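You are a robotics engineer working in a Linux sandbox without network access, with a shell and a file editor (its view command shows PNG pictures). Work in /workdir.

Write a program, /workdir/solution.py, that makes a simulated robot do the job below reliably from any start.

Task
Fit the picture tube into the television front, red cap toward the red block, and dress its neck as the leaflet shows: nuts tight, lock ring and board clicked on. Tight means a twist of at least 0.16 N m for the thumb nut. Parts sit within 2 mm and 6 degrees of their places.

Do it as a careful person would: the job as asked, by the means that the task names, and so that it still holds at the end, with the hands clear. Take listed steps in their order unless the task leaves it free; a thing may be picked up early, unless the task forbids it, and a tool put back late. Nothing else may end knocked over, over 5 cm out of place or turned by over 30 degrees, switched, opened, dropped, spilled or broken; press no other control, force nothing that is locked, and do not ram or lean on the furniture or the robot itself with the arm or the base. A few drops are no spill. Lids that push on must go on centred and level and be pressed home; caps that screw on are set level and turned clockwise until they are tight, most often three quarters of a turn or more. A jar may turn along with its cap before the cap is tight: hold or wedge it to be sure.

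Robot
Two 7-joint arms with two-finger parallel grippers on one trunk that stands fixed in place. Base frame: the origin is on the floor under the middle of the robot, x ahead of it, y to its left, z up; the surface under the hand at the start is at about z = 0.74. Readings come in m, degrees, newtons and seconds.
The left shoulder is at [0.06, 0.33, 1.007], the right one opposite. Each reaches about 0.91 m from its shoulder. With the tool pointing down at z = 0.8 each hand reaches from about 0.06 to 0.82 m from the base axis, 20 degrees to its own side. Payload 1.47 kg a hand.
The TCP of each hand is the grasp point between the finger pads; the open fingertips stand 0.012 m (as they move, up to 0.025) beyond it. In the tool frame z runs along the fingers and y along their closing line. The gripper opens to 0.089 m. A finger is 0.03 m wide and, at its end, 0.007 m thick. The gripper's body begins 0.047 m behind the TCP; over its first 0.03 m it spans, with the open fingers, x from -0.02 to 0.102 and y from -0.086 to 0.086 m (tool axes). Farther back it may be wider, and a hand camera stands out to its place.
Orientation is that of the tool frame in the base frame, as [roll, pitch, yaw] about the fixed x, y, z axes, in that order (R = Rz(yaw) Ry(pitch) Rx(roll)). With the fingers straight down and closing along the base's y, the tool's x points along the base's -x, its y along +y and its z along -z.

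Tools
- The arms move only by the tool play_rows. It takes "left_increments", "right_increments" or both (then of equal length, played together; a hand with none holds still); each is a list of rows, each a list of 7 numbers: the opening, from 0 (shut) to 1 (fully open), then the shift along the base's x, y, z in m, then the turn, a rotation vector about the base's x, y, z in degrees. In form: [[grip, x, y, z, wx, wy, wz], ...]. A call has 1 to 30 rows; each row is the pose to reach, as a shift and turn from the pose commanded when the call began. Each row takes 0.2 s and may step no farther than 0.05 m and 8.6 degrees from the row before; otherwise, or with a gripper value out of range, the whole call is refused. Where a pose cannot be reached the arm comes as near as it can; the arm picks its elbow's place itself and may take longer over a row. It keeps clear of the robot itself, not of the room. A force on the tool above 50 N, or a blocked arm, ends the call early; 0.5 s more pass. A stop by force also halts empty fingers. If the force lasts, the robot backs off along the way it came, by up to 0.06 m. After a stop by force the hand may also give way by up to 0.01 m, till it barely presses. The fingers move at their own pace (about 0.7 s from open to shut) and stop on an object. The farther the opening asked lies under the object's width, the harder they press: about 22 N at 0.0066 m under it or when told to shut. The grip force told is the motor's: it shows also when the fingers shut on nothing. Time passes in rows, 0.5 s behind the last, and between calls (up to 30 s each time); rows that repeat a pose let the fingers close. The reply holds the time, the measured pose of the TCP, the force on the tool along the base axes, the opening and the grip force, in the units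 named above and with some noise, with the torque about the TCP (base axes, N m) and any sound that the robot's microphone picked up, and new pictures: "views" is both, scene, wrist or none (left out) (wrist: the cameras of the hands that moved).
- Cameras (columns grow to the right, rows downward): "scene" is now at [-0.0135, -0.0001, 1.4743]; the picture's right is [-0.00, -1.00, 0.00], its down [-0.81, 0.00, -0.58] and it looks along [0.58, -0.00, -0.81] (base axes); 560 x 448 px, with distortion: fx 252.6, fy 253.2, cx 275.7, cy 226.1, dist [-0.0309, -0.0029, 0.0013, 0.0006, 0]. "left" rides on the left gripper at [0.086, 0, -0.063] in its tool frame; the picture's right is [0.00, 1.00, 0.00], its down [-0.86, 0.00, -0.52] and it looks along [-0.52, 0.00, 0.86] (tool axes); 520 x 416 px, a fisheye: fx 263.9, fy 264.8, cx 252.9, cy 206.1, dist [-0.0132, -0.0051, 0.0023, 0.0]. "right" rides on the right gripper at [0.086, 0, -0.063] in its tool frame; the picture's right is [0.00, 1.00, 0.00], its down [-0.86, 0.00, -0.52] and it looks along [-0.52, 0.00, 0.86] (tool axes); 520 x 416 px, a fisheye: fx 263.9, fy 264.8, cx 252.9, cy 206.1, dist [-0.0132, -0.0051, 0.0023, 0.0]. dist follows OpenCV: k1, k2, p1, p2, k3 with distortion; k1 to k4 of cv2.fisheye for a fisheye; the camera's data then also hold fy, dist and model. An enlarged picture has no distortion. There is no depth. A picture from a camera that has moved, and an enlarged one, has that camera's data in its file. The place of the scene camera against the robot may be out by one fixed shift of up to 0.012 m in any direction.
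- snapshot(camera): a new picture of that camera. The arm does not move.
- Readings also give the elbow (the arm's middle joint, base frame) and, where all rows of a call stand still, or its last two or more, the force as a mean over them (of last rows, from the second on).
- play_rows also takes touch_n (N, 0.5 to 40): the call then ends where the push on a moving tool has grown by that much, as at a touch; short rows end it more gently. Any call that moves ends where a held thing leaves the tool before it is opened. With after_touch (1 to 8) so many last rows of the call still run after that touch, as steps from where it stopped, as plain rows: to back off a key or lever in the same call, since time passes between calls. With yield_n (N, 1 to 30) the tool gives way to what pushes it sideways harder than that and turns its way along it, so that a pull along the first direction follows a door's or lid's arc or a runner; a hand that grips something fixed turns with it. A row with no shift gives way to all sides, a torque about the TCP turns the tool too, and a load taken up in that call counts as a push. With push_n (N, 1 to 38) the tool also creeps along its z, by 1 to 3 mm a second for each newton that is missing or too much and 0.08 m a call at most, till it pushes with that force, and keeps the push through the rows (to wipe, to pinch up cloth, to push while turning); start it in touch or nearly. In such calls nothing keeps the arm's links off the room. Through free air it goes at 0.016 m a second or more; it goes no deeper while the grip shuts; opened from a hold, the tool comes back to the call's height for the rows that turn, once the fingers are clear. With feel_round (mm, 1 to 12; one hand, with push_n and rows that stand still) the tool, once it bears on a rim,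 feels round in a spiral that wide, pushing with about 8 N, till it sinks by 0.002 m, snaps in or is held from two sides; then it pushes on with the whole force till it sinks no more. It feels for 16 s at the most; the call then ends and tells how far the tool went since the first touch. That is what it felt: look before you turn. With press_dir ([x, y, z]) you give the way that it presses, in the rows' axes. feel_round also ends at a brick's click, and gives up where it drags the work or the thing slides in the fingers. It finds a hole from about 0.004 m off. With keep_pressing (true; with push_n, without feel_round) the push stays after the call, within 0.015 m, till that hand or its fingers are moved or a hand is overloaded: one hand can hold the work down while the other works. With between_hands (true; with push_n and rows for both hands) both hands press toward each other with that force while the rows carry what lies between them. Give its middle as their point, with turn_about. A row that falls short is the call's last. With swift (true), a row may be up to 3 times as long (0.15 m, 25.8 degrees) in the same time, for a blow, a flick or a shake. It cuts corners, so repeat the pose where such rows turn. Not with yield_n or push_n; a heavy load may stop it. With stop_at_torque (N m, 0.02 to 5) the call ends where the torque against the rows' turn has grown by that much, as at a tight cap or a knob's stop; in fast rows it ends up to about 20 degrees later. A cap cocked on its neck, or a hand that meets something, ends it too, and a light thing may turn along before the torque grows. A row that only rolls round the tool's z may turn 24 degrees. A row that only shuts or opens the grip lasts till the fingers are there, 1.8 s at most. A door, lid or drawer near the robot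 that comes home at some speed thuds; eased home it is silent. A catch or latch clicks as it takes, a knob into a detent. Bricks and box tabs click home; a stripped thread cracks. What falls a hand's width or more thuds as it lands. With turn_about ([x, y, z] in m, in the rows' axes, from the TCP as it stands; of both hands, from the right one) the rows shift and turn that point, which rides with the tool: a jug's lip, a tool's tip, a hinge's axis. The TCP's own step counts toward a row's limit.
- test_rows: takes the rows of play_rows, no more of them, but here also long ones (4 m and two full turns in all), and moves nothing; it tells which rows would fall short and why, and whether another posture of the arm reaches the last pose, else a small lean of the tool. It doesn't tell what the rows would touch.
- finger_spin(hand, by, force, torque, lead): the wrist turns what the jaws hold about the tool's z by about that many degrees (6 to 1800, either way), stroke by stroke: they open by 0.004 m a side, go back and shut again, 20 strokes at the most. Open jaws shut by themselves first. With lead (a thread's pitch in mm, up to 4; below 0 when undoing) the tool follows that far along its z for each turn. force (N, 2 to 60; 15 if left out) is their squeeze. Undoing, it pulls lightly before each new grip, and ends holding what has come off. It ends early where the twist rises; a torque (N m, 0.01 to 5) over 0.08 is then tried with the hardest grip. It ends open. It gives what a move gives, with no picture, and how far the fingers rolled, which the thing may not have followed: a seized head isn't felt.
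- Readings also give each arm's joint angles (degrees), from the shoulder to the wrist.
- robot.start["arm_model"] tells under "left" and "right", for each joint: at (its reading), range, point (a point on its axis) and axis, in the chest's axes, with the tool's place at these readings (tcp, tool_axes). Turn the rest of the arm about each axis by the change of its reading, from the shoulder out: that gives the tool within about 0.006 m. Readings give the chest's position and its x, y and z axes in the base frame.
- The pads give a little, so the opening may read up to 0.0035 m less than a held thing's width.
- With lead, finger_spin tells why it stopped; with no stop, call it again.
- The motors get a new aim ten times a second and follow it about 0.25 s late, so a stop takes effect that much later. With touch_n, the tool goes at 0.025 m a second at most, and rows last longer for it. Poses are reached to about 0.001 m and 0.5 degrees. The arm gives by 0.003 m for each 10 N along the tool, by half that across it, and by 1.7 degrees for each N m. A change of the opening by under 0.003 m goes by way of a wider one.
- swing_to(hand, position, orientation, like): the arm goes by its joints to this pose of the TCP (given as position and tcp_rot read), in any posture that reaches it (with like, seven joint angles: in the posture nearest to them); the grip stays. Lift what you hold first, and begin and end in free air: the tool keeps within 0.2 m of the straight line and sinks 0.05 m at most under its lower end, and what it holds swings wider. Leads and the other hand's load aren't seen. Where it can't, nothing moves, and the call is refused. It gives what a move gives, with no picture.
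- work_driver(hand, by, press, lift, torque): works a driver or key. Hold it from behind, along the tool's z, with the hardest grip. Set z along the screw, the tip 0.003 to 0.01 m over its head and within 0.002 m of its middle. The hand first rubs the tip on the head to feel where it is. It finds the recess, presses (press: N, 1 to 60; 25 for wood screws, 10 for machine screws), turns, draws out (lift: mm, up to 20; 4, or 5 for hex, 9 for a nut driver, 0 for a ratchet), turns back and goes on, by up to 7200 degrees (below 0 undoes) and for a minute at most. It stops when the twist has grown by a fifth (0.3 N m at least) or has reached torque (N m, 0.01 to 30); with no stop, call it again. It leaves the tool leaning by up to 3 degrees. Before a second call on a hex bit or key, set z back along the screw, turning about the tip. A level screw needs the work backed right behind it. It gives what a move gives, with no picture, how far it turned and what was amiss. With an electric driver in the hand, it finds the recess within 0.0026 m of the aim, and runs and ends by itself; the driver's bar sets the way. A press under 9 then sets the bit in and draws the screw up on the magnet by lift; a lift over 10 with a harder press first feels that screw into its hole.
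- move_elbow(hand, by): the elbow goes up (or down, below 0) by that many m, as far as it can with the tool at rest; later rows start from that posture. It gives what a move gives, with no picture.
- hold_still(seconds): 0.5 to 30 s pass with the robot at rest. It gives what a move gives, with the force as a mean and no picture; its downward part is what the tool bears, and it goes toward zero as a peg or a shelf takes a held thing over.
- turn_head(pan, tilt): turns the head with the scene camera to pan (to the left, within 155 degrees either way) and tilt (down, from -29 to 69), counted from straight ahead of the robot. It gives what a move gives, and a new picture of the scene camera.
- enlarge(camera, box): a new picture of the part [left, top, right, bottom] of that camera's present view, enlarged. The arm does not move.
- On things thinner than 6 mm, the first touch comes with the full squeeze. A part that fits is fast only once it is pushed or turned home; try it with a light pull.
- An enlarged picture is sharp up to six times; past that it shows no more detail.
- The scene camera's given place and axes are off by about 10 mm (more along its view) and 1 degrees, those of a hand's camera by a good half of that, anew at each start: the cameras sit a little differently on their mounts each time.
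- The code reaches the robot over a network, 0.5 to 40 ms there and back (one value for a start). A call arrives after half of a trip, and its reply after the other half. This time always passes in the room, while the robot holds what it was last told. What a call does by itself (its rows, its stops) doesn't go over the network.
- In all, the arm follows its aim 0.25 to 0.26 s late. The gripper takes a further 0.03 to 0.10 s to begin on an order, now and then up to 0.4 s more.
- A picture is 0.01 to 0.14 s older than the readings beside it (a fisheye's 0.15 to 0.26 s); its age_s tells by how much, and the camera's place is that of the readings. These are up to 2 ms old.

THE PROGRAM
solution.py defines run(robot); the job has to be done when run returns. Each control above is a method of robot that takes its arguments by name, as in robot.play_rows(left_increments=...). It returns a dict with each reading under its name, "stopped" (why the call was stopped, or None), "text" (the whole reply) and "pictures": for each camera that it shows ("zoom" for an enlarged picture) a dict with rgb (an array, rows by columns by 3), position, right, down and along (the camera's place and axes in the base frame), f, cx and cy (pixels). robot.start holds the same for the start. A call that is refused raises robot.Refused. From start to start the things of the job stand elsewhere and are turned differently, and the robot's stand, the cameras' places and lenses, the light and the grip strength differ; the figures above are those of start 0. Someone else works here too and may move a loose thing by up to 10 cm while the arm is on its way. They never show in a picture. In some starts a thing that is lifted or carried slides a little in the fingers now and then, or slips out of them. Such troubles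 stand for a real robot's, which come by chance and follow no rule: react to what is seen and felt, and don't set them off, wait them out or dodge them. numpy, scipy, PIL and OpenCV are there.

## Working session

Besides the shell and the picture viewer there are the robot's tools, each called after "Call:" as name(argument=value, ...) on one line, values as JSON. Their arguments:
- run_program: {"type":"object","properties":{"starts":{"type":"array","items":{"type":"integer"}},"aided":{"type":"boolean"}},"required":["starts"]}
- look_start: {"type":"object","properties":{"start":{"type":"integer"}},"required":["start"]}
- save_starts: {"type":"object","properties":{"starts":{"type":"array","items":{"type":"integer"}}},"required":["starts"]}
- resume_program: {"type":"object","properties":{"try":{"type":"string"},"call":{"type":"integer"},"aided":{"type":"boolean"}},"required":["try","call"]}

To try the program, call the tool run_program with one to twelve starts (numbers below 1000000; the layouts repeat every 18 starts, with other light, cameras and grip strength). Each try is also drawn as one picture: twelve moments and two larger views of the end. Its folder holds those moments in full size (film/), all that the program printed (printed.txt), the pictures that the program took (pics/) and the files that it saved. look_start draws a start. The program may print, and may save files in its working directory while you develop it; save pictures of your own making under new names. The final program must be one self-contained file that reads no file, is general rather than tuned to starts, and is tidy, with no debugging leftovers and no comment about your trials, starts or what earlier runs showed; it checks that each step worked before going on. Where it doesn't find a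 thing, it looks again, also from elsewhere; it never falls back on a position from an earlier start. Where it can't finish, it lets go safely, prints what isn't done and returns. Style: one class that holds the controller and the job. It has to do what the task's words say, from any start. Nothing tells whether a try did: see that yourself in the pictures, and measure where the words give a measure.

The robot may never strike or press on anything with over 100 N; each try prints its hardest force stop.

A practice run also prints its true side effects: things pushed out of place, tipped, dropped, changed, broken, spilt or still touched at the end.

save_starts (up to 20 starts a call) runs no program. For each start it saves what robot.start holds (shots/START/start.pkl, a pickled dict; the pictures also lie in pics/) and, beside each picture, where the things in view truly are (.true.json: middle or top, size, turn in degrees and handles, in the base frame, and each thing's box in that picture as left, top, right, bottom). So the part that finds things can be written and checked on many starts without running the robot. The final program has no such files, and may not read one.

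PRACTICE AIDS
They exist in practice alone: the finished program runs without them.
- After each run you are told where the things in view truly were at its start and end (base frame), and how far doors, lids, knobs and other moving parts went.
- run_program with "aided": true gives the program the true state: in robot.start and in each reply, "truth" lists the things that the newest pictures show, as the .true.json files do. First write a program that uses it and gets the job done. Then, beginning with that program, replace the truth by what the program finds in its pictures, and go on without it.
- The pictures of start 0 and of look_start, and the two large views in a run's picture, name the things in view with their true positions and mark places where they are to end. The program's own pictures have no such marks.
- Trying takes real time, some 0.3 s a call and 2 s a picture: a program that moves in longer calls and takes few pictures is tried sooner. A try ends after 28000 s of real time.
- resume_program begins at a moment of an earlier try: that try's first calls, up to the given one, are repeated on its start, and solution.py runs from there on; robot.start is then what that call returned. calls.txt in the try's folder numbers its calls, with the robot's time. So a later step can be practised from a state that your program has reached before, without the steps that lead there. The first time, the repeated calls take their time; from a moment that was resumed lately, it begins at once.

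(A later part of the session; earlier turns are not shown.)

```bash
cd /workdir && ls && wc -l src/* && cat build.sh final.sh && cat src/10_head.py src/20_parts.py
```

```text
__pycache__
build.sh
cal1.py
cal2.py
cal3.py
coil_truth.pkl
corr3_left.npy
corr3_right.npy
devlib.py
e.py
ed.py
final.sh
l10.pkl
lg.sh
m015.py
meas.py
meas2.py
meas3.py
mkres.py
mon.py
montage.py
off.py
off2.py
pick.py
pics
rep.sh
runs
shots
solution.py
src
src_018b
src_020
src_021
src_024
src_030
src_032
src_038
start0
t1.py
t10.py
t11.py
t12.py
t13.py
t14.py
t15.py
t16.py
t17.py
t18.py
t19.py
t2.py
t20.py
t21.py
t22.py
t23.py
t24.py
t25.py
t26.py
t27.py
t28.py
t29.py
t3.py
t30.py
t31.py
t32.py
t33.py
t34.py
t4.py
t40.py
t41.py
t42.py
t43.py
t44.py
t5.py
t6.py
t7.py
t8.py
t9.py
tune.py
tune2.py
tune3.py
unused.py
view.py
vis.py
x1.py
x10.py
x11.py
x12.py
x13.py
x2.py
x3.py
x4.py
x5.py
x6.py
x7.py
x8.py
x9.py
xl.sh
  179 src/10_head.py
  124 src/20_parts.py
  384 src/30_see.py
  306 src/40_move.py
  585 src/50_job.py
   75 src/90_dev.py
 1653 total
#!/bin/sh
cd /workdir && cat src/10_head.py src/20_parts.py src/30_see.py src/40_move.py src/50_job.py src/90_dev.py $1 > solution.py && python -m py_compile solution.py
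#!/bin/sh
cd /workdir && cat src/10_head.py src/20_parts.py src/30_see.py src/40_move.py src/50_job.py | grep -v '^ *self\.note' > solution.py && python -m py_compile solution.py && python unused.py
"""Assembles the television: tube, thumb nuts, coil, yoke, rings, lock ring and board.

Poses are 4x4 matrices in the base frame, in metres. Shapes are given in millimetres, in a frame at the
foot of each part: x along the long side of the television, -y toward the red block, z up.
"""
from contextlib import suppress
from functools import cache
from itertools import chain, islice, pairwise, product
from types import SimpleNamespace

import cv2
import numpy as np
from scipy.spatial.transform import Rotation

MM = 0.001
UP = np.array([0.0, 0.0, 1.0])
FLIP = np.diag([1.0, -1.0, -1.0, 1.0])
CORNERS = ((1, 1), (-1, -1), (-1, 1), (1, -1))
inv = np.linalg.inv
norm = np.linalg.norm


def frame(x=0.0, y=0.0, z=0.0, yaw=0.0, pitch=0.0, roll=0.0):
    pose = np.eye(4)
    pose[:3, :3] = Rotation.from_euler("ZYX", [yaw, pitch, roll], degrees=True).as_matrix()
    pose[:3, 3] = x, y, z
    return pose


def shifted(pose, x=0.0, y=0.0, z=0.0):
    pose = pose.copy()
    pose[:3, 3] += x, y, z
    return pose


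def apply(pose, points):
    return (np.reshape(points, (-1, 3)) @ pose[:3, :3].T + pose[:3, 3]).reshape(np.shape(points))


def wrap(angle):
    return (angle + 180.0) % 360.0 - 180.0


def heading(vector):
    return np.degrees(np.arctan2(vector[1], vector[0]))


def tilt(pose):
    return np.degrees(np.arccos(min(1.0, abs(pose[2, 2]))))


def turn_vector(pose):
    return Rotation.from_matrix(pose[:3, :3]).as_rotvec(degrees=True)


def gap(pose, other):
    """How far two poses are apart, in mm and in degrees."""
    return norm(pose[:3, 3] - other[:3, 3]) / MM, norm(turn_vector(pose @ inv(other)))


def between(start, goal, step=40.0, turn=8.0, spin=None):
    """Poses from start to goal, at most step (mm) and turn (degrees) apart, easing in and out.

    spin is the turn about the vertical, where it is not to go the shortest way.
    """
    if spin is None:
        spin = wrap(heading(goal[:, 0]) - heading(start[:, 0]))
    slant = turn_vector(inv(frame(yaw=spin) @ start) @ goal)
    count = int(np.ceil(max(gap(start, goal)[0] / step, (abs(spin) + norm(slant)) / turn, 0.01)))
    shares = np.cumsum([0.5] + [1.0] * (count - 1) + [0.5]) / count
    poses = []
    for share in shares:
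        pose = frame(yaw=spin * share) @ start
        pose[:3, :3] = pose[:3, :3] @ Rotation.from_rotvec(slant * share, degrees=True).as_matrix()
        pose[:3, 3] = start[:3, 3] + share * (goal[:3, 3] - start[:3, 3])
        poses.append(pose)
    return poses


def finger_length(opening):
    """How far (mm) the fingertips stand beyond the TCP; they swing on an arc."""
    return np.sqrt(55 ** 2 - (opening / 2 - 9) ** 2) - 30.7


def camera_pose(picture):
    pose = frame(*picture["position"])
    pose[:3, :3] = Rotation.from_matrix(np.transpose([picture[axis] for axis in ("right", "down", "along")])).as_matrix()
    return pose


def unit(vectors):
    return vectors / np.maximum(norm(vectors, axis=-1, keepdims=True), 1e-12)


def line(start, end, top, bottom=None, radius=0.0, step=4.0):
    """Samples of a straight edge that has the material on its left.

    A row holds a point, the tangent, the depth of the wall under the point, and the radius of a round rod.
    """
    start, end = np.array(start, float), np.array(end, float)
    count = max(1, round(norm(end - start) / step))
    rows = np.zeros((count, 8))
    rows[:, :2] = start + (end - start) * ((np.arange(count) + 0.5) / count)[:, None]
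    rows[:, 2:] = top, *unit(end - start), 0.0, 0.0 if bottom is None else top - bottom, radius
    return rows


def arc(radius, top, bottom=None, centre=(0, 0), span=(0, 360), step=3.0):
    """Samples of a round edge; a span that runs backward makes it the edge of a hole."""
    count = max(6, round(radius * np.radians(abs(span[1] - span[0])) / step))
    angles = np.radians(span[0] + (span[1] - span[0]) * (np.arange(count) + 0.5) / count)
    way = np.sign(span[1] - span[0])
    rows = np.zeros((count, 8))
    rows[:, :2] = centre + radius * np.c_[np.cos(angles), np.sin(angles)]
    rows[:, 3:5] = way * np.c_[-np.sin(angles), np.cos(angles)]
    rows[:, 2], rows[:, 6] = top, 0.0 if bottom is None else top - bottom
    return rows


def hole(radius, top, bottom=None, centre=(0, 0), step=3.0):
    return arc(radius, top, bottom, centre, (360, 0), step)


def sides(half_x, half_y, corner, top, bottom=None, inward=False, step=4.0):
    """The four straight sides of a rectangle, without its corners."""
    x, y = half_x - corner, half_y - corner
    ends = [((-x, -half_y), (x, -half_y)), ((half_x, -y), (half_x, y)),
            ((x, half_y), (-x, half_y)), ((-half_x, y), (-half_x, -y))]
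    return np.vstack([line(*(pair[::-1] if inward else pair), top, bottom, step=step) for pair in ends])


def shank(radius, bottom, top):
    """The two outlines of an upright cylinder."""
    return np.array([[0, 0, z, 0, 0, 1, 0, side * radius] for z in np.arange(bottom, top, 3.0) for side in (1, -1)])


def mirrored(rows):
    """A quarter of a shape, repeated in all four quadrants."""
    return np.vstack([rows * [x, y, 1, y, x, 1, 1, 1] for x, y in CORNERS])


def path(corners, top, bottom=None, radius=0.0, step=4.0):
    return np.vstack([line(a, b, top, bottom, radius, step) for a, b in zip(corners, corners[1:])])


def spots(top, *places):
    return np.array([[x, y, top, 1, 0, 0, 0, 0] for x, y in places], float)


def project(view, points):
    local = apply(inv(view.pose), points)
    return view.centre + view.focal * local[..., :2] / np.maximum(local[..., 2:], MM)


def sample(image, pixels):
    pixels = pixels.astype(np.float32)
    return cv2.remap(image, pixels[..., 0], pixels[..., 1], cv2.INTER_LINEAR, borderMode=cv2.BORDER_REPLICATE)


def disc(radius):
    return cv2.getStructuringElement(cv2.MORPH_ELLIPSE, (2 * round(radius) + 1,) * 2)


def nudged(pose, change):
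    """The pose after a shift (mm) and a turn (degrees) about its own origin, both along the base axes."""
    pose = shifted(pose, *change[:3] * MM)
    pose[:3, :3] = Rotation.from_rotvec(change[3:6], degrees=True).as_matrix() @ pose[:3, :3]
    return pose


def solve(errors, axes, rounds=5):
    """Robust least squares: the change that makes the errors small, made up of axes of the size to be expected."""
    amount = np.zeros(len(axes))
    for _ in range(rounds):
        error = errors(amount @ axes)
        slopes = np.array([errors(amount @ axes + 1e-3 * axis) - error for axis in axes]) / 1e-3
        weighted = slopes / (1 + error ** 2)
        amount -= np.linalg.solve(weighted @ slopes.T + np.eye(len(axes)), weighted @ error + amount)
    return amount @ axes


def part(name, edges, paint, symmetry, solids=(), girths=(), bulges=(), **handling):
    """A kind of part.

    edges, paint (coloured patches) and solids (radius and top of what hides edges) tell how it looks;
    bulges are further edges, which show poorly but which the fingers must keep clear of;
    symmetry is the turn that maps its outline on itself, 0 if it is round. Of the handling, width is where
    the fingers hold it, hold the place of the fingertips, yaws and leans the ways the hand may stand, fits
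    the turn between equally good seats, entry the height over the front from which it is lowered, press
    the force that seats it, rest the height at which it waits over the mat, drop how far over its seat it is
    let go, play how far aside it may come down, and standoff the room under the fingers when it is looked at.
    A part that can topple also has tints (all its colours), girths (radius and height of the circles that
    complete its body) and waist (the height at which it is gripped when it lies askew).
    """
    edges = np.vstack(edges)
    body = np.vstack([edges, edges - edges[:, 6:7] * np.eye(8)[2]] + [arc(*girth, step=1.5) for girth in girths])[:, :3]
    skin = np.vstack([edges, *bulges] + [arc(girth, z, step=6) for girth, top in solids for z in np.arange(top, top / 2, -12)])
    skin = skin[:, :3] + skin[:, 7:] * np.cross(skin[:, 3:6], UP) + np.abs(skin[:, 7:]) * UP
    skin = skin[np.unique(skin // 4, axis=0, return_index=True)[1]]
    radius = norm(edges[:, :2], axis=1).max()
    usual = dict(yaws=range(0, 360, 30), leans=(0, -8, 8), fits=symmetry or 30, entry=NECK_TOP, press=4.0,
                 rest=0.0, drop=0.0, play=0.0, standoff=25.0, snaps=False, bright=False, tints=set(),
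                 reaches=(max(1.5, radius / 35), 1.5, 1.0, 0.6, 0.4))
    height = max([edges[:, 2].max()] + [top for _, top in solids])
    return SimpleNamespace(name=name, edges=edges, paint=paint, symmetry=symmetry, solids=solids, body=body,
                           skin=skin, radius=radius, height=height, **usual | handling)


def magnet(colour):
    tab = np.vstack([line((27.3, 0), (27.3, 3.2), 3, 0, step=1.6), line((27, 3.5), (21, 3.5), 3, 0, step=1.6)])
    return part(f"{colour} ring",
                [mirrored(tab), mirrored(arc(20.45, 3, 0, span=(13, 90), step=2)), hole(14.6, 3, 0, step=2)],
                [(colour, arc(17.5, 3)), (colour, spots(3, (24, 0), (-24, 0)))], 180,
                width=40.9, hold=(0, 0, -2.5), yaws=(0, 180), rest=8.0, drop=5.5, tints={colour}, waist=1.5)


def on_neck(kind, height):
    """A kind of part as it looks at that height on the neck, which hides some of it."""
    if kind.entry < NECK_TOP or kind is BOARD:
        return kind
    neck = [(11, NECK_TOP - 10 - height)] + [(14, SLEEVE_TOP - height)] * (kind.rest > 0)
    return SimpleNamespace(**vars(kind) | {"solids": [*kind.solids, *neck]})


NECK_TOP = 189.0
STUDS = [(82.0 * x, 66.0 * y) for x, y in CORNERS]
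HALF_FRONT = np.array([105.0, 87.5])
RIM_EDGES = [sides(*HALF_FRONT, 16, 14.2, 0), sides(101, 83.5, 12, 14.2, 3.2, inward=True)]
WINDOW = sides(56, 43, 14, 3.1, 0, inward=True)
BLOCK = ("red", line((-26, -73), (26, -73), 14))
WIRE = [(10, -47.9), (19, -47.9), (42.1, -46), (58.2, -33.2), (60.5, -14), (60.5, 0)]
DODECAGON = [(11.5 * np.cos(a), 11.5 * np.sin(a)) for a in np.radians(np.arange(15, 376, 30))]
TRACES = np.vstack([line(a, b, 14, step=1.5) for a, b in [
    ((5, -19.8), (-20, -19.8)), ((8.5, -25.3), (17.5, -16)), ((17.7, -15), (17.7, -2)), ((20.3, -14), (20.3, 1)),
    ((6, 20), (6, 14)), ((9.9, 14), (9.9, 20)), ((11, 20), (11, 14)), ((15, 14), (15, 20)), ((-16.6, 8), (-16.6, 0))]])

RIM = part("television front", RIM_EDGES, [BLOCK, ("pale", sides(103, 85.5, 16, 14))], 360,
           solids=[(13, NECK_TOP), (30, 70), (52, 36)], bright=True)
FRONT = part("television front",
             [*RIM_EDGES, WINDOW] + [arc(7.9, 24.2, centre=stud) for stud in STUDS],
             [BLOCK, ("pale", sides(80, 55, 10, 3, step=10))], 360, tints={"black"})
RED_BLOCK = part("red block", [sides(30, 7, 0, 15, 3) + [0, -73.5, 0, 0, 0, 0, 0, 0]], [], 360, tints={"red"})
SILHOUETTE = part("television front", [RIM_EDGES[0], WINDOW], [], 360,
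                  reaches=(16, 12, 8, 5, 3))
TUBE = part("picture tube",
            [mirrored(np.vstack([hole(4.05, 22.8, 20.6, STUDS[0], 2), arc(9.4, 22.8, 20.6, STUDS[0], (-60, 140), 2),
                                 line((66.3, 43), (78.3, 52.7), 22.8, 20.6), line((72.3, 68.5), (56.3, 55.6), 22.8, 20.6),
                                 line((64, 0), (64, 16), 30.3), line((24, 51.55), (0, 51.55), 30.3),
                                 line((54.9, 16), (54.9, 0), 30.3), line((0, 42.4), (24, 42.4), 30.3)])),
             shank(11.15, 100, 172)],
            [("red", spots(52, (0, -37), (4, -37), (-4, -37))), ("dark", sides(46, 34, 16, 36, step=8))], 360,
            solids=[(6, 185), (11, 178), (22, 90), (36, 60)], bulges=[mirrored(path(WIRE, 27, radius=3.6))],
            width=22.4, hold=(0, 0, 133), leans=(0,), entry=24.0, press=8.0)
NUT = part("thumb nut", [path(DODECAGON, 20, 9, step=1.2), hole(3.4, 20, step=1)], [("yellow", arc(7.3, 20))], 30,
           width=22.4, hold=(0, 0, 8), leans=(0,), entry=35.0, press=2.5,
           tints={"yellow", "green"}, girths=[(7.5, 0), (7.5, 3)], waist=14.5)
COIL = part("coil",
            [mirrored(path(way, 3.5, radius=-3.12)) for way in (WIRE, WIRE[::-1])]
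            + [sides(8.9, 5.9, 1.5, 17.3, step=2) + [0, 50.4, 0, 0, 0, 0, 0, 0]],
            [("dark", mirrored(path(WIRE, 3.5))), ("pale", spots(17.3, (0, 50), (5, 50), (-5, 50)))], 360,
            width=18.2, hold=(0, 58, 8.5), yaws=(90, 270), leans=(0, 7, -8, 9, 11, -16, 16, -24, 24),
            entry=NECK_TOP + 1, play=26.0, standoff=140.0)
YOKE = part("yoke", [arc(14.15, 67.1, step=2), hole(11.6, 68, step=2), arc(22.45, 40, 37, step=2),
                     shank(14.25, 44, 66), arc(28.2, 0.3)],
            [("copper", arc(26, 7)), ("pale", arc(18.5, 40))], 0, solids=[(13.8, 67), (22, 37)],
            width=28.5, hold=(0, 0, 48), leans=(0, -8, -14), press=7.0,
            tints={"copper", "red", "yellow", "grey", "black"}, girths=[(21, 12), (19, 30), (14.2, 50)], waist=59.0)
YOKE_ON_SIDE = part("yoke", [path([(-34, -30), (-22, -23), (5, -22), (5, -15), (34, -15), (34, 15), (5, 15), (5, 22),
                                   (-22, 23), (-34, 30)], 24)],
                    [("pale", spots(24, *product((14, 21, 28), (-8, 0, 8)))),
                     ("copper", spots(24, *product((-30, -24), (-16, -8, 0, 8, 16))))], 360)
MAGNETS = [magnet(colour) for colour in ("purple", "red", "blue")]
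SPACER = part("spacer", [arc(19.48, 3, 0, step=2), hole(14.6, 3, 0, step=2)], [("yellow", arc(17, 3))], 0,
              width=38.9, hold=(0, 0, -2.5), rest=8.0, drop=4.0, tints={"yellow", "green"}, waist=1.5)
PEG = part("peg", [arc(17, 8, 0), arc(9, 8)], [], 0, tints={"black"})
LOCK = part("lock ring", [arc(18.75, 12.9, 0, step=2), hole(11.6, 12.9, 6, step=2)], [("dark", arc(15.2, 13))], 0,
            width=38.0, hold=(0, 0, 3.5), press=12.0, snaps=True, tints={"black"}, girths=[(14.6, 0)], waist=6.5)
BOARD = part("board", [sides(26, 26, 3, 14, 12.4, step=2), sides(12, 12, 2, 27, step=2)],
             [("green", sides(21, 21, 0, 14)), ("pale", sides(8, 8, 0, 27))], 90, solids=[(14, 26)],
             width=26.1, hold=(0, 0, 17), yaws=range(0, 360, 90), fits=360, press=16.0, snaps=True)

# The leaflet: each part with the place of its foot in the front's frame.
STEPS = ([(TUBE, (0, 0, 4))] + [(NUT, (*stud, 32)) for stud in STUDS] + [(COIL, (0, 0, 34)), (YOKE, (0, 0, 78))]
         + [(MAGNETS[layer // 2], (0, 0, 118 + 3 * layer)) for layer in range(6)]
         + [(SPACER, (0, 0, 136)), (LOCK, (0, 0, 140)), (BOARD, (0, 0, 180))])
SLEEVE_TOP = 145.0
FREE_RUN = 2120.0  # degrees that a thumb nut turns with hardly any twist
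NUT_TRAVEL = 5.0
HOVER = 10.0
STEEP = 27.0  # degrees of lean from which the wrist comes down among the things

HANDS = {"left": 1, "right": -1}
FULL_OPENING = 89.0
TABLE = 0.74
MAT = 7.0
WORKSPACE = ((0.18, 0.9), (-0.66, 0.72))
HUES = {"mat": (-0.55, -0.22), "red": (1.3, -0.05), "blue": (-0.6, 0.75), "purple": (0.55, 0.85),
        "yellow": (0.22, -1.3), "green": (-0.45, -0.95), "grey": (0.03, -0.05), "copper": (0.85, -1.0)}
# Twist, lean and roll of the hand in degrees, and how far it stands aside in mm.
CALIBRATION_VIEWS = ((0, -22, 0, 0), (-100, 0, 0, 45), (0, 0, 20, 0), (100, 0, 0, -45), (20, 0, -20, 0))
# The ways a pose may change in a fit: each row is a shift (mm) and a turn (degrees) of the size to be expected.
FREE = np.diag([20, 20, 10, 10, 10, 20.0])
LEVEL = FREE[[0, 1, 5]]
```

```bash
cd /workdir && cat src/30_see.py
```

```text
class TelevisionAssembler:
    """Controls both arms and carries out the leaflet."""

    def __init__(self, robot):
        self.robot = robot
        self.state = robot.start
        self.lens = dict(robot.start["pictures"])
        self.aim = {hand: self.tool(hand) for hand in HANDS}
        self.opening = dict.fromkeys(HANDS, FULL_OPENING)
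        self.mount = {hand: inv(self.tool(hand)) @ camera_pose(self.lens[hand]) for hand in HANDS}
        self.stated_mount = dict(self.mount)
        self.shoulder = {hand: np.add(self.state["chest position"], [0.06, 0.33 * side, 0])
                         for hand, side in HANDS.items()}
        self.todo = list(STEPS)
        self.front = frame(z=TABLE)
        self.neck = np.zeros(3)
        self.mat = None
        self.scene_shift = np.zeros(3)
        self.loose, self.fitted, self.pegs, self.letdowns = [], [], [], []
        self.load = None
        self.busy = None
        self.clicked = False
        self.searches = 0

    # ---- Measuring parts in pictures

    def enlarge(self, camera, pose, points):
        """A sharp, undistorted picture of the points, by a camera that stands at pose."""
        lens = self.lens[camera]
        local = apply(inv(pose), points)
        off_axis = norm(local[:, :2], axis=1)
        angle = np.arctan2(off_axis, local[:, 2])
        distance = angle if lens.get("model") == "fisheye" else np.tan(np.minimum(angle, 1.3))
        pixels = [lens["cx"], lens["cy"]] + lens["f"] * unit(local[:, :2]) * distance[:, None]
        size = np.array(np.shape(lens["rgb"])[1::-1])
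        low, high = np.clip(pixels.min(0) - 4, 0, size), np.clip(pixels.max(0) + 4, 0, size)
        half = np.maximum((high - low) / 2, 44)
        middle = np.clip((low + high) / 2, half, size - half)
        box = [int(edge) for edge in (*(middle - half), *(middle + half))]
        return self.robot.enlarge(camera=camera, box=box)["pictures"]["zoom"]

    def photograph(self, hand, points, margin):
        """The hand camera's view of the points, with a margin (mm) round them."""
        tool = self.tool(hand)
        points = np.vstack([points + np.array([x, y, 0]) * margin * MM for x, y in CORNERS])
        picture = self.enlarge(hand, tool @ self.mount[hand], points)
        tool[:3, :3] = (camera_pose(picture) @ inv(self.stated_mount[hand]))[:3, :3]
        return SimpleNamespace(rgb=cv2.GaussianBlur(np.float32(picture["rgb"]), (0, 0), 0.8), focal=picture["f"],
                               centre=np.array([picture["cx"], picture["cy"]]), pose=tool @ self.mount[hand],
                               tool=tool, opening=self.width(hand))

    def overview(self):
        """The whole workspace, put together from enlargements of the scene camera as if it looked straight down."""
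        for hand in HANDS:
            self.park(hand)
        self.state = self.robot.turn_head(pan=0, tilt=55)
        stated = camera_pose(self.state["pictures"]["scene"])
        (near, far), (right, left) = WORKSPACE
        view = SimpleNamespace(pose=frame(*stated[:3, 3] + self.scene_shift, -90) @ FLIP, focal=760.0,
                               centre=np.zeros(2), tool=None)
        view.centre = -project(view, [far, left, TABLE])
        width, height = np.int32(project(view, [near, right, TABLE]))
        canvas = np.zeros((height, width, 3), np.uint8)
        to_ray = view.pose[:3, :3] @ inv([[view.focal, 0, view.centre[0]], [0, view.focal, view.centre[1]], [0, 0, 1]])
        for xs in pairwise(np.linspace(near, far, 3)):
            for ys in pairwise(np.linspace(right, left, 4)):
                tile = self.enlarge("scene", stated, np.array([[x, y, TABLE] for x in xs for y in ys]))
                to_pixel = [[tile["f"], 0, tile["cx"]], [0, tile["f"], tile["cy"]], [0, 0, 1]] @ camera_pose(tile)[:3, :3].T
                cv2.warpPerspective(np.array(tile["rgb"], np.uint8), to_pixel @ to_ray, (width, height), canvas,
                                    cv2.INTER_LINEAR | cv2.WARP_INVERSE_MAP, cv2.BORDER_TRANSPARENT)
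        view.rgb = np.float32(canvas)
        return view

    @staticmethod
    def hand_boxes(opening):
        """The hand as boxes in the tool frame (mm), two corners each; the fingers come first."""
        half = opening / 2
        finger = [[(-15, half, -30), (15, half + 8, 24)], [(-9, half, -30), (9, half + 15, 12)],
                  [(-16, half, -47), (16, half + 24, -24)], [(-10, 0, -100), (10, half + 42, -47)]]
        body = [[(-24, -47, -125), (24, 47, -47)], [(-56, -16, -125), (0, 16, -80)],
                [(0, -22, -125), (112, 22, -60)], [(-48, -48, -300), (48, 48, -135)]]
        return np.sort(np.vstack([finger, np.array(finger) * [1, -1, 1], body]), axis=1)

    def visible(self, view, points):
        """Which points lie in the picture and not behind a finger."""
        pixels = project(view, points)
        seen = ((pixels > 4) & (pixels < np.array(view.rgb.shape[1::-1]) - 5)).all(-1)
        if view.tool is not None:
            eye = apply(inv(view.tool), view.pose[:3, 3]) / MM
            sight = apply(inv(view.tool), points) / MM - eye + 1e-9
            for low, high in self.hand_boxes(view.opening - 0.6)[:9]:
                ends = np.stack([(low - eye) / sight, (high - eye) / sight])
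                enters, leaves = ends.min(0).max(-1), ends.max(0).min(-1)
                seen &= (enters > leaves) | (enters > 1) | (leaves < 0)
        return seen

    def contour(self, view, kind, pose, reach):
        """The points (m, in the part's frame) where a part shows a clear edge, their tangents, and which are on top."""
        eye = apply(inv(pose), view.pose[:3, 3]) / MM
        points, tangents, drop, rod = np.split(kind.edges, [3, 6, 7], axis=1)
        points = points + rod * unit(np.cross(tangents, eye - points))
        facing = (np.cross(tangents, UP) * unit(eye - points)).sum(1)
        wall = facing * drop[:, 0] * view.focal / norm(eye - points, axis=1)
        wide = wall > (0.7 if kind is SILHOUETTE else 1.5 * reach + 1)
        top = (wide & (kind is not SILHOUETTE)) | (wall < 0.7)
        points = np.vstack([points[top], (points - drop * UP)[wide]])
        tangents = np.vstack([tangents[top], tangents[wide]])
        seen = self.visible(view, apply(pose, points * MM))
        sight = eye - points
        for radius, height in kind.solids:
            way = sight[:, :2] * ((height - points[:, 2]) / sight[:, 2])[:, None]
            along = np.clip(-(points[:, :2] * way).sum(1) / ((way ** 2).sum(1) + 1e-9), 0, 1)
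            seen &= (norm(points[:, :2] + along[:, None] * way, axis=1) > radius) | (points[:, 2] > height - 0.5)
        return points[seen] * MM, tangents[seen], np.arange(len(points))[seen] < top.sum()

    def match(self, view, kind, pose, reach):
        """Pairs the contour with the edges that the picture shows within reach (pixels) of it."""
        points, tangents, on_top = self.contour(view, kind, pose, reach)
        if len(points) < 10:
            return None
        pixels = project(view, apply(pose, points))
        along = unit(project(view, apply(pose, points + 1e-4 * tangents)) - pixels)
        normals = along[:, ::-1] * [1, -1]
        steps = np.arange(-reach - 1, reach + 1.01, 0.5)
        across = pixels[:, None] + steps[:, None] * normals[:, None]
        profile = np.mean([sample(view.rgb, across + side * along[:, None]) for side in (-2, 0, 2)], axis=0)
        slope = norm(profile[:, 2:] - profile[:, :-2], axis=2)
        peaks = (slope[:, 1:-1] > slope[:, :-2]) & (slope[:, 1:-1] >= slope[:, 2:])
        if kind.bright:
            peaks[on_top] &= (profile[on_top, 3:-1] - profile[on_top, 1:-3]).sum(2) > 0
        ranked = peaks * slope[:, 1:-1] * np.exp(-0.5 * (steps[2:-2] / reach) ** 2)
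        best, rows = ranked.argmax(1), np.arange(len(points))
        before, peak, after = (slope[rows, best + k] for k in range(3))
        offset = steps[best + 2] + np.clip((before - after) / np.minimum(before - 2 * peak + after, -1e-6), -1, 1) / 4
        contrast = ranked.max(1) / (profile.mean((1, 2)) + 25)
        return SimpleNamespace(points=points, pixels=pixels + offset[:, None] * normals, normals=normals,
                               offset=offset, weight=np.clip((contrast - 0.03) / 0.1, 0, 1))

    @staticmethod
    def misfit(view, pose, pairs):
        return pairs.weight * ((project(view, apply(pose, pairs.points)) - pairs.pixels) * pairs.normals).sum(1)

    def fit(self, view, kind, pose, freedom, widen=1.0):
        """Draws a pose onto the edges in the picture. Returns it, and the share of the contour that agrees."""
        freedom = freedom * [1, 1, 1, 1, 1, kind.symmetry > 0]
        pixel = norm(pose[:3, 3] - view.pose[:3, 3]) / view.focal / MM
        for reach in np.clip(np.array(kind.reaches) / pixel, 2, 10 if kind.paint else 40) * np.linspace(widen, 1, 5):
            pairs = self.match(view, kind, pose, reach)
            if pairs is None:
                return pose, 0.0
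            pose = nudged(pose, solve(lambda change: self.misfit(view, nudged(pose, change), pairs) * 3 / reach, freedom))
        agreeing = np.abs(self.misfit(view, pose, pairs)) < pairs.weight * max(1.0, 0.25 / pixel)
        return pose, np.mean(agreeing & (pairs.weight > 0.2))

    def refine(self, view, kind, pose, freedom, tries):
        """The best of many fits, each begun a little off the best so far: parallel edges mislead a single one."""
        best = self.fit(view, kind, pose, freedom)
        size = np.repeat([2.0, min(5.0, 120 / kind.radius)], 3) * [1, 1, 1, 1, 1, kind.symmetry > 0]
        for index, jolt in enumerate(np.random.default_rng(0).normal(size=(tries, len(freedom)))):
            if best[1] > 0.92:
                break
            start = nudged(best[0] if index % 3 else pose, jolt @ unit(freedom) * size)
            widen = 2.5 if kind is COIL and index % 2 else 1.0
            best = max(best, self.fit(view, kind, start, freedom, widen), key=lambda fit: fit[1])
        return self.fit(view, kind, best[0], freedom)

    @staticmethod
    def colours(rgb, whole):
        """Where a picture has each of the colours that parts are told by; the whole view sets the brightness."""
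        tone = np.log(rgb + 10)
        red, blue = tone[..., 0] - tone[..., 1], tone[..., 2] - tone[..., 1]
        nearest = np.argmin([(red - hue[0]) ** 2 + (blue - hue[1]) ** 2 for hue in HUES.values()], axis=0)
        masks = {name: nearest == index for index, name in enumerate(HUES)}
        bright = rgb.max(-1) / (np.median(whole[::4, ::4].max(-1)) + 1)
        dark = (bright < 0.7) & (masks["grey"] | masks["mat"])
        return masks | {"dark": dark, "black": dark & masks["grey"] | (bright < 0.3), "pale": (bright > 0.6) & masks["grey"]}

    def scan(self, view, kind, pose, reach, turn, cell):
        """Scores every place within reach (mm) and turn (degrees) of a pose, by edge directions and colours.

        Returns the best score for each cell of a grid about the pose, and the turn that gave it.
        """
        cells, border = np.int32(np.broadcast_to(reach, 2) / cell), int((kind.radius + 8) / cell) + 3
        steps = [np.arange(-count - border, count + border + 1) * cell for count in cells]
        grid = np.stack(np.meshgrid(*steps, 0.0, indexing="ij"), axis=-1)[:, :, 0]
        blur = 0.4 * cell * MM * view.focal / norm(pose[:3, 3] - view.pose[:3, 3])
        image = cv2.GaussianBlur(view.rgb, (0, 0), max(blur, 0.3))

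        @cache
        def layer(height):
            points = apply(pose, (grid + height * UP) * MM)
            return sample(image, project(view, points)), self.visible(view, points)

        def soften(values, height):
            return cv2.GaussianBlur(np.float32(values * layer(height)[1]), (0, 0), 0.6)

        terms = []
        edges = kind.edges[kind.edges[:, 5] == 0]
        edges = edges[::max(1, len(edges) // 70)]
        edges[:, :3] += edges[:, 7:] * np.cross(edges[:, 3:6], UP)
        for height in np.unique(edges[:, 2]):
            dx, dy = np.gradient(np.log(layer(height)[0] + 20), axis=(0, 1))
            total = (dx ** 2 + dy ** 2).sum(-1) + 0.012
            maps = [soften(each.sum(-1) / total, height) for each in (dy ** 2 - dx ** 2, -2 * dx * dy)]
            terms.append((edges[edges[:, 2] == height], maps, 1 / len(edges)))
        for index, (name, rows) in enumerate(kind.paint):
            maps = [soften(self.colours(layer(rows[0, 2])[0], view.rgb)[name], rows[0, 2])]
            terms.append((rows, maps, 1 / len(rows) / len(kind.paint)))
            if index == 0:
                around = arc(kind.radius + 8, 0, step=kind.radius / 2)
                terms.append((around, maps, -0.6 / len(around)))

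        size = 2 * cells + 1
        best, turns = np.full(size, -1.0, np.float32), np.zeros(size)
        turn = min(turn, kind.symmetry / 2)
        for angle in np.linspace(-turn, turn, 1 + 2 * round(np.radians(turn) * kind.radius / cell / 1.5)):
            score, spin = np.zeros_like(best), frame(yaw=angle)
            for rows, maps, weight in terms:
                corners = np.rint(apply(spin, rows[:, :3])[:, :2] / cell).astype(int) + border
                doubled = 2 * (np.arctan2(rows[:, 4], rows[:, 3]) + np.radians(angle))
                gains = np.c_[np.cos(doubled), np.sin(doubled)] if len(maps) == 2 else np.ones((len(rows), 1))
                for (i, j), gain in zip(corners, np.float32(weight * gains)):
                    for values, factor in zip(maps, gain):
                        score += factor * values[i:i + size[0], j:j + size[1]]
            turns[score > best] = angle
            best = np.maximum(best, score)
        return best, turns

    def detect(self, view, kind, pose, reach, turn=180, cell=None, count=1):
        """The likeliest places of a kind of part near a pose, best first, each with its score (up to 2)."""
        cell = cell or max(kind.radius / 24, np.max(reach) / 350)
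        scores, turns = self.scan(view, kind, pose, reach, turn, cell)
        found = []
        for _ in range(count):
            i, j = np.unravel_index(scores.argmax(), scores.shape)
            x, y = (np.array([i, j]) - np.array(scores.shape) // 2) * cell * MM
            found.append((pose @ frame(x, y, 0, turns[i, j]), float(scores[i, j])))
            cv2.circle(scores, (int(j), int(i)), int(1.5 * kind.radius / cell), -1, -1)
        return found

    def leaning(self, view, kind, pose):
        """The best fit of a part that is seen near a pose, but may lean on something or lie on top of it."""
        sight, fits = view.pose[:3, 3] - pose[:3, 3], []
        for yaw, lean, lift in np.random.default_rng(0).random((120, 3)) * [360, 30, 0.04]:
            slant = shifted(pose, *sight * lift / sight[2]) @ frame(yaw=yaw, pitch=lean) @ frame(yaw=-yaw)
            fits.append(self.fit(view, kind, self.detect(view, kind, slant, 40, 1600 / kind.radius)[0][0], FREE, 2.0))
        fits = [self.refine(view, kind, start, FREE, 30) for start, _ in sorted(fits, key=lambda fit: -fit[1])[:4]]
        return max(fits, key=lambda fit: fit[1])

    def measure(self, view, kind, guess, expected, least_share):
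        """The pose of a part near a guess, or None. It keeps its height and slant unless the picture differs.

        Where the part is expected, as in the fingers or in its seat, a poorer view of it will do.
        The half-hidden rings on the neck merge with one another, so only a very good fit overrules theirs.
        """
        level = frame(*guess[:3, 3], heading(guess[:, 0]))
        pose, score = self.detect(view, kind, *((guess, 9, 15) if expected else (level, 28, 180)))[0]
        if kind.radius > 40:
            pose, _ = self.detect(view, kind, pose, kind.radius / 12, 5, kind.radius / 80)[0]
        kept, kept_share = self.refine(view, kind, pose, LEVEL, 12)
        if expected:
            unmoved = self.fit(view, kind, guess, LEVEL)
            kept, kept_share = unmoved if unmoved[1] > kept_share - 0.03 else (kept, kept_share)
        free, free_share = self.refine(view, kind, kept, FREE, 90 if kind is COIL else 20)
        if kind.rest and free_share < 0.85:
            # At the wrong height the narrow tabs of a ring are easily missed, so its turn is searched for anew.
            again = self.refine(view, kind, self.detect(view, kind, free, 2, 45)[0][0], FREE, 20)
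            free, free_share = max((free, free_share), again, key=lambda fit: fit[1])
        if not (kind.tints or expected) and max(kept_share, free_share) < 0.75:
            again = self.leaning(view, kind, frame(*guess[:2, 3], self.front[2, 3], heading(kept[:, 0])))
            free, free_share = again if again[1] > 0.75 else (free, free_share)
        differs = abs((inv(kept) @ free)[2, 3]) > 0.8 * MM or tilt(inv(kept) @ free) > 45 / kind.radius
        needed = max(kept_share + 0.03, 0.8 if kind.rest and kind.solids else 0.0)
        pose, share = (free, free_share) if differs and free_share > needed else (kept, kept_share)
        self.note(view, kind, guess, score, kept, kept_share, free, free_share, pose)
        recognised = score > (0.9 if kind.rest else 0.7) and share > least_share
        return pose if (share > 0.42 if expected else recognised) else None

    def look(self, hand, kind, guess, expected=False, least_share=0.5):
        """Takes a picture with the hand's camera and measures a part in it."""
        view = self.photograph(hand, apply(guess, kind.edges[:, :3] * MM), 9 if expected else 28)
        pose = self.measure(view, kind, guess, expected, least_share)
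        return pose if self.load or pose is None else self.orient(view, kind, pose)

    def orient(self, view, kind, pose):
        """The outlines of tube, coil and board fit in several ways; cap, clip and traces tell which is right."""
        for other, step, clue in ((TUBE, 180, self.red_cap), (COIL, 180, self.wire_gap), (BOARD, 90, self.traces)):
            if kind is other:
                return max((pose @ frame(yaw=yaw) for yaw in range(0, 360, step)), key=lambda way: clue(view, way))
        return pose

    def red_cap(self, view, pose):
        """How much red shows where a pose has the tube's cap. A cap that does not show is behind the neck."""
        cap = apply(pose, arc(5, 52, centre=(0, -37), step=2)[None, :, :3] * MM)
        red = self.colours(sample(view.rgb, project(view, cap)), view.rgb)["red"]
        return red.mean() + 0.1 * unit(apply(inv(pose), view.pose[:3, 3])[:2])[1]

    @staticmethod
    def wire_gap(view, pose):
        """How clearly the coil's black wire is broken where a pose has the clip."""
        across = np.array([[(x, y, 3.5) for y in range(41, 56)] for x in range(-10, 11, 2)]) * MM
        return sample(view.rgb, project(view, apply(pose, across))).max(-1).min(1).max()

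    @staticmethod
    def traces(view, pose):
        """How well the board's printed traces agree with a pose."""
        outward = np.cross(TRACES[:, 3:6], UP)
        points = TRACES[:, :3] + np.array([-0.7, 0.5])[:, None, None] * outward
        on, beside = np.log(sample(view.rgb, project(view, apply(pose, points * MM)))[..., 1] + 10)
        return np.clip(on - beside, -0.1, 0.1).mean()

    def stencil(self, view, thing):
        """A map of what in a view may belong to the thing: 1 in its own colours, down to -1 on bare mat or table."""
        masks = self.colours(view.rgb, view.rgb)
        own = np.any([masks[tint] for tint in thing.kind.tints], axis=0)
        green = view.rgb[..., 1] - view.rgb[..., 0]
        green = np.clip(green / max(5.0, np.median(np.r_[green[masks["mat"]], 0])) * 4 - 0.6, 0, 1)
        stencil = np.float32(np.select([own, masks["grey"] | masks["mat"]], [1, 0.7 - 1.7 * green], -0.2))
        for kind, pose in self.standing(thing):
            outline = apply(pose, (1.05 * kind.body - 0.05 * kind.body.mean(0)) * MM)
            if (apply(inv(view.pose), outline)[:, 2] > 0.05).all():
                hull = cv2.convexHull(np.int32(project(view, outline)))
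                covered = cv2.fillConvexPoly(np.zeros(own.shape, np.uint8), hull, 1) > 0
                limit = np.where(own, 0.2 if kind.tints & thing.kind.tints else 1, -0.2)
                stencil[covered] = np.minimum(stencil, limit)[covered]
        scale = MM * view.focal / norm(thing.pose[:3, 3] - view.pose[:3, 3])
        tone = cv2.GaussianBlur(np.log(view.rgb.mean(-1) + 20), (0, 0), 0.7 * scale)
        plain = masks["grey"] & (np.hypot(*np.gradient(tone)) * scale < 0.04)
        # A patch that is too broad for the thing is table, or something else of its colour.
        for patch, radius in ((plain, 13), (own & ~masks["grey"], min(thing.kind.radius, thing.kind.height) + 4)):
            stencil[own & (cv2.morphologyEx(np.uint8(patch), cv2.MORPH_OPEN, disc(radius * scale)) > 0)] = -1
        stencil[[0, -1]] = stencil[:, [0, -1]] = -0.5
        return stencil

    def triangulate(self, views, thing):
        """The pose, upright or not, in which a thing best fits into its colours in all the views; or None.

        A crowd of random poses climbs toward better ones in ever finer steps, and the worse half drops out.
        """
        kind, random = thing.kind, np.random.default_rng(0)
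        middle = kind.height / 2 * UP
        body = (random.permutation(kind.body)[:110] - middle) * MM
        stencils = [self.stencil(view, thing) for view in views]
        guess = apply(thing.pose, middle * MM)
        scales = [MM * view.focal / norm(guess - view.pose[:3, 3]) for view in views]
        turns = Rotation.random(2048, random).as_matrix()
        places = guess + random.uniform(-1, 1, (len(turns), 3)) * [0.035, 0.035, 0.015]

        def rate(turns, places):
            points = body @ turns.transpose(0, 2, 1) + places[:, None]
            shown = 0.0
            for view, image in zip(views, maps):
                face_on = np.abs(turns[:, :, 2] @ unit(guess - view.pose[:3, 3])) if kind.rest else 1.0
                shown += sample(image, project(view, points)).mean(1) * np.minimum(1, 0.5 + face_on) / len(views)
            lowest = (points[..., 2].min(1) - self.front[2, 3]) / MM
            afloat = np.minimum(np.minimum(abs(lowest), abs(lowest + MAT)), 2) + 10 * np.maximum(0, -MAT - lowest)
            return shown - 0.005 * afloat - 1.5 * norm(places - guess, axis=1)

        for step in np.geomspace(5, 0.25, 7):
            maps = [cv2.GaussianBlur(cv2.dilate(stencil, disc((0.5 * step + 0.5) * scale)), (0, 0), 0.4 * step * scale)
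                    for stencil, scale in zip(stencils, scales)]
            scores = rate(turns, places)
            for _ in range(int(12 + 8 / step)):
                jolts = random.normal(size=(2, len(turns), 3)) * step * random.choice([0.3, 1, 3], (2, len(turns), 1))
                new_turns = Rotation.from_rotvec(jolts[0] / kind.radius).as_matrix() @ turns
                new_turns[random.random(len(turns)) < 0.1] *= [1, -1, -1]
                new_places = places + 0.5 * jolts[1] * MM
                new_scores = rate(new_turns, new_places)
                better = new_scores > scores
                turns[better], places[better], scores[better] = new_turns[better], new_places[better], new_scores[better]
            best = np.argsort(-scores)[:len(scores) // 2]
            turns, places, scores = turns[best], places[best], scores[best]
        pose = frame(*places[0])
        pose[:3, :3] = turns[0]
        pose = pose @ (FLIP if kind.rest and pose[2, 2] < 0 else np.eye(4)) @ frame(*-middle * MM)
        self.note_triangulation(views, thing, pose, scores[0])
        colour, patch = kind.paint[0]
        patch = apply(pose, patch[None, :, :3] * MM)
        coloured = np.mean([sample(stencil * self.colours(view.rgb, view.rgb)[colour], project(view, patch))
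                            for stencil, view in zip(stencils, views)])
        self.note_coloured(coloured)
        return pose if scores[0] > 0.48 and coloured > (0.07 if kind is YOKE else 0.4) else None
```

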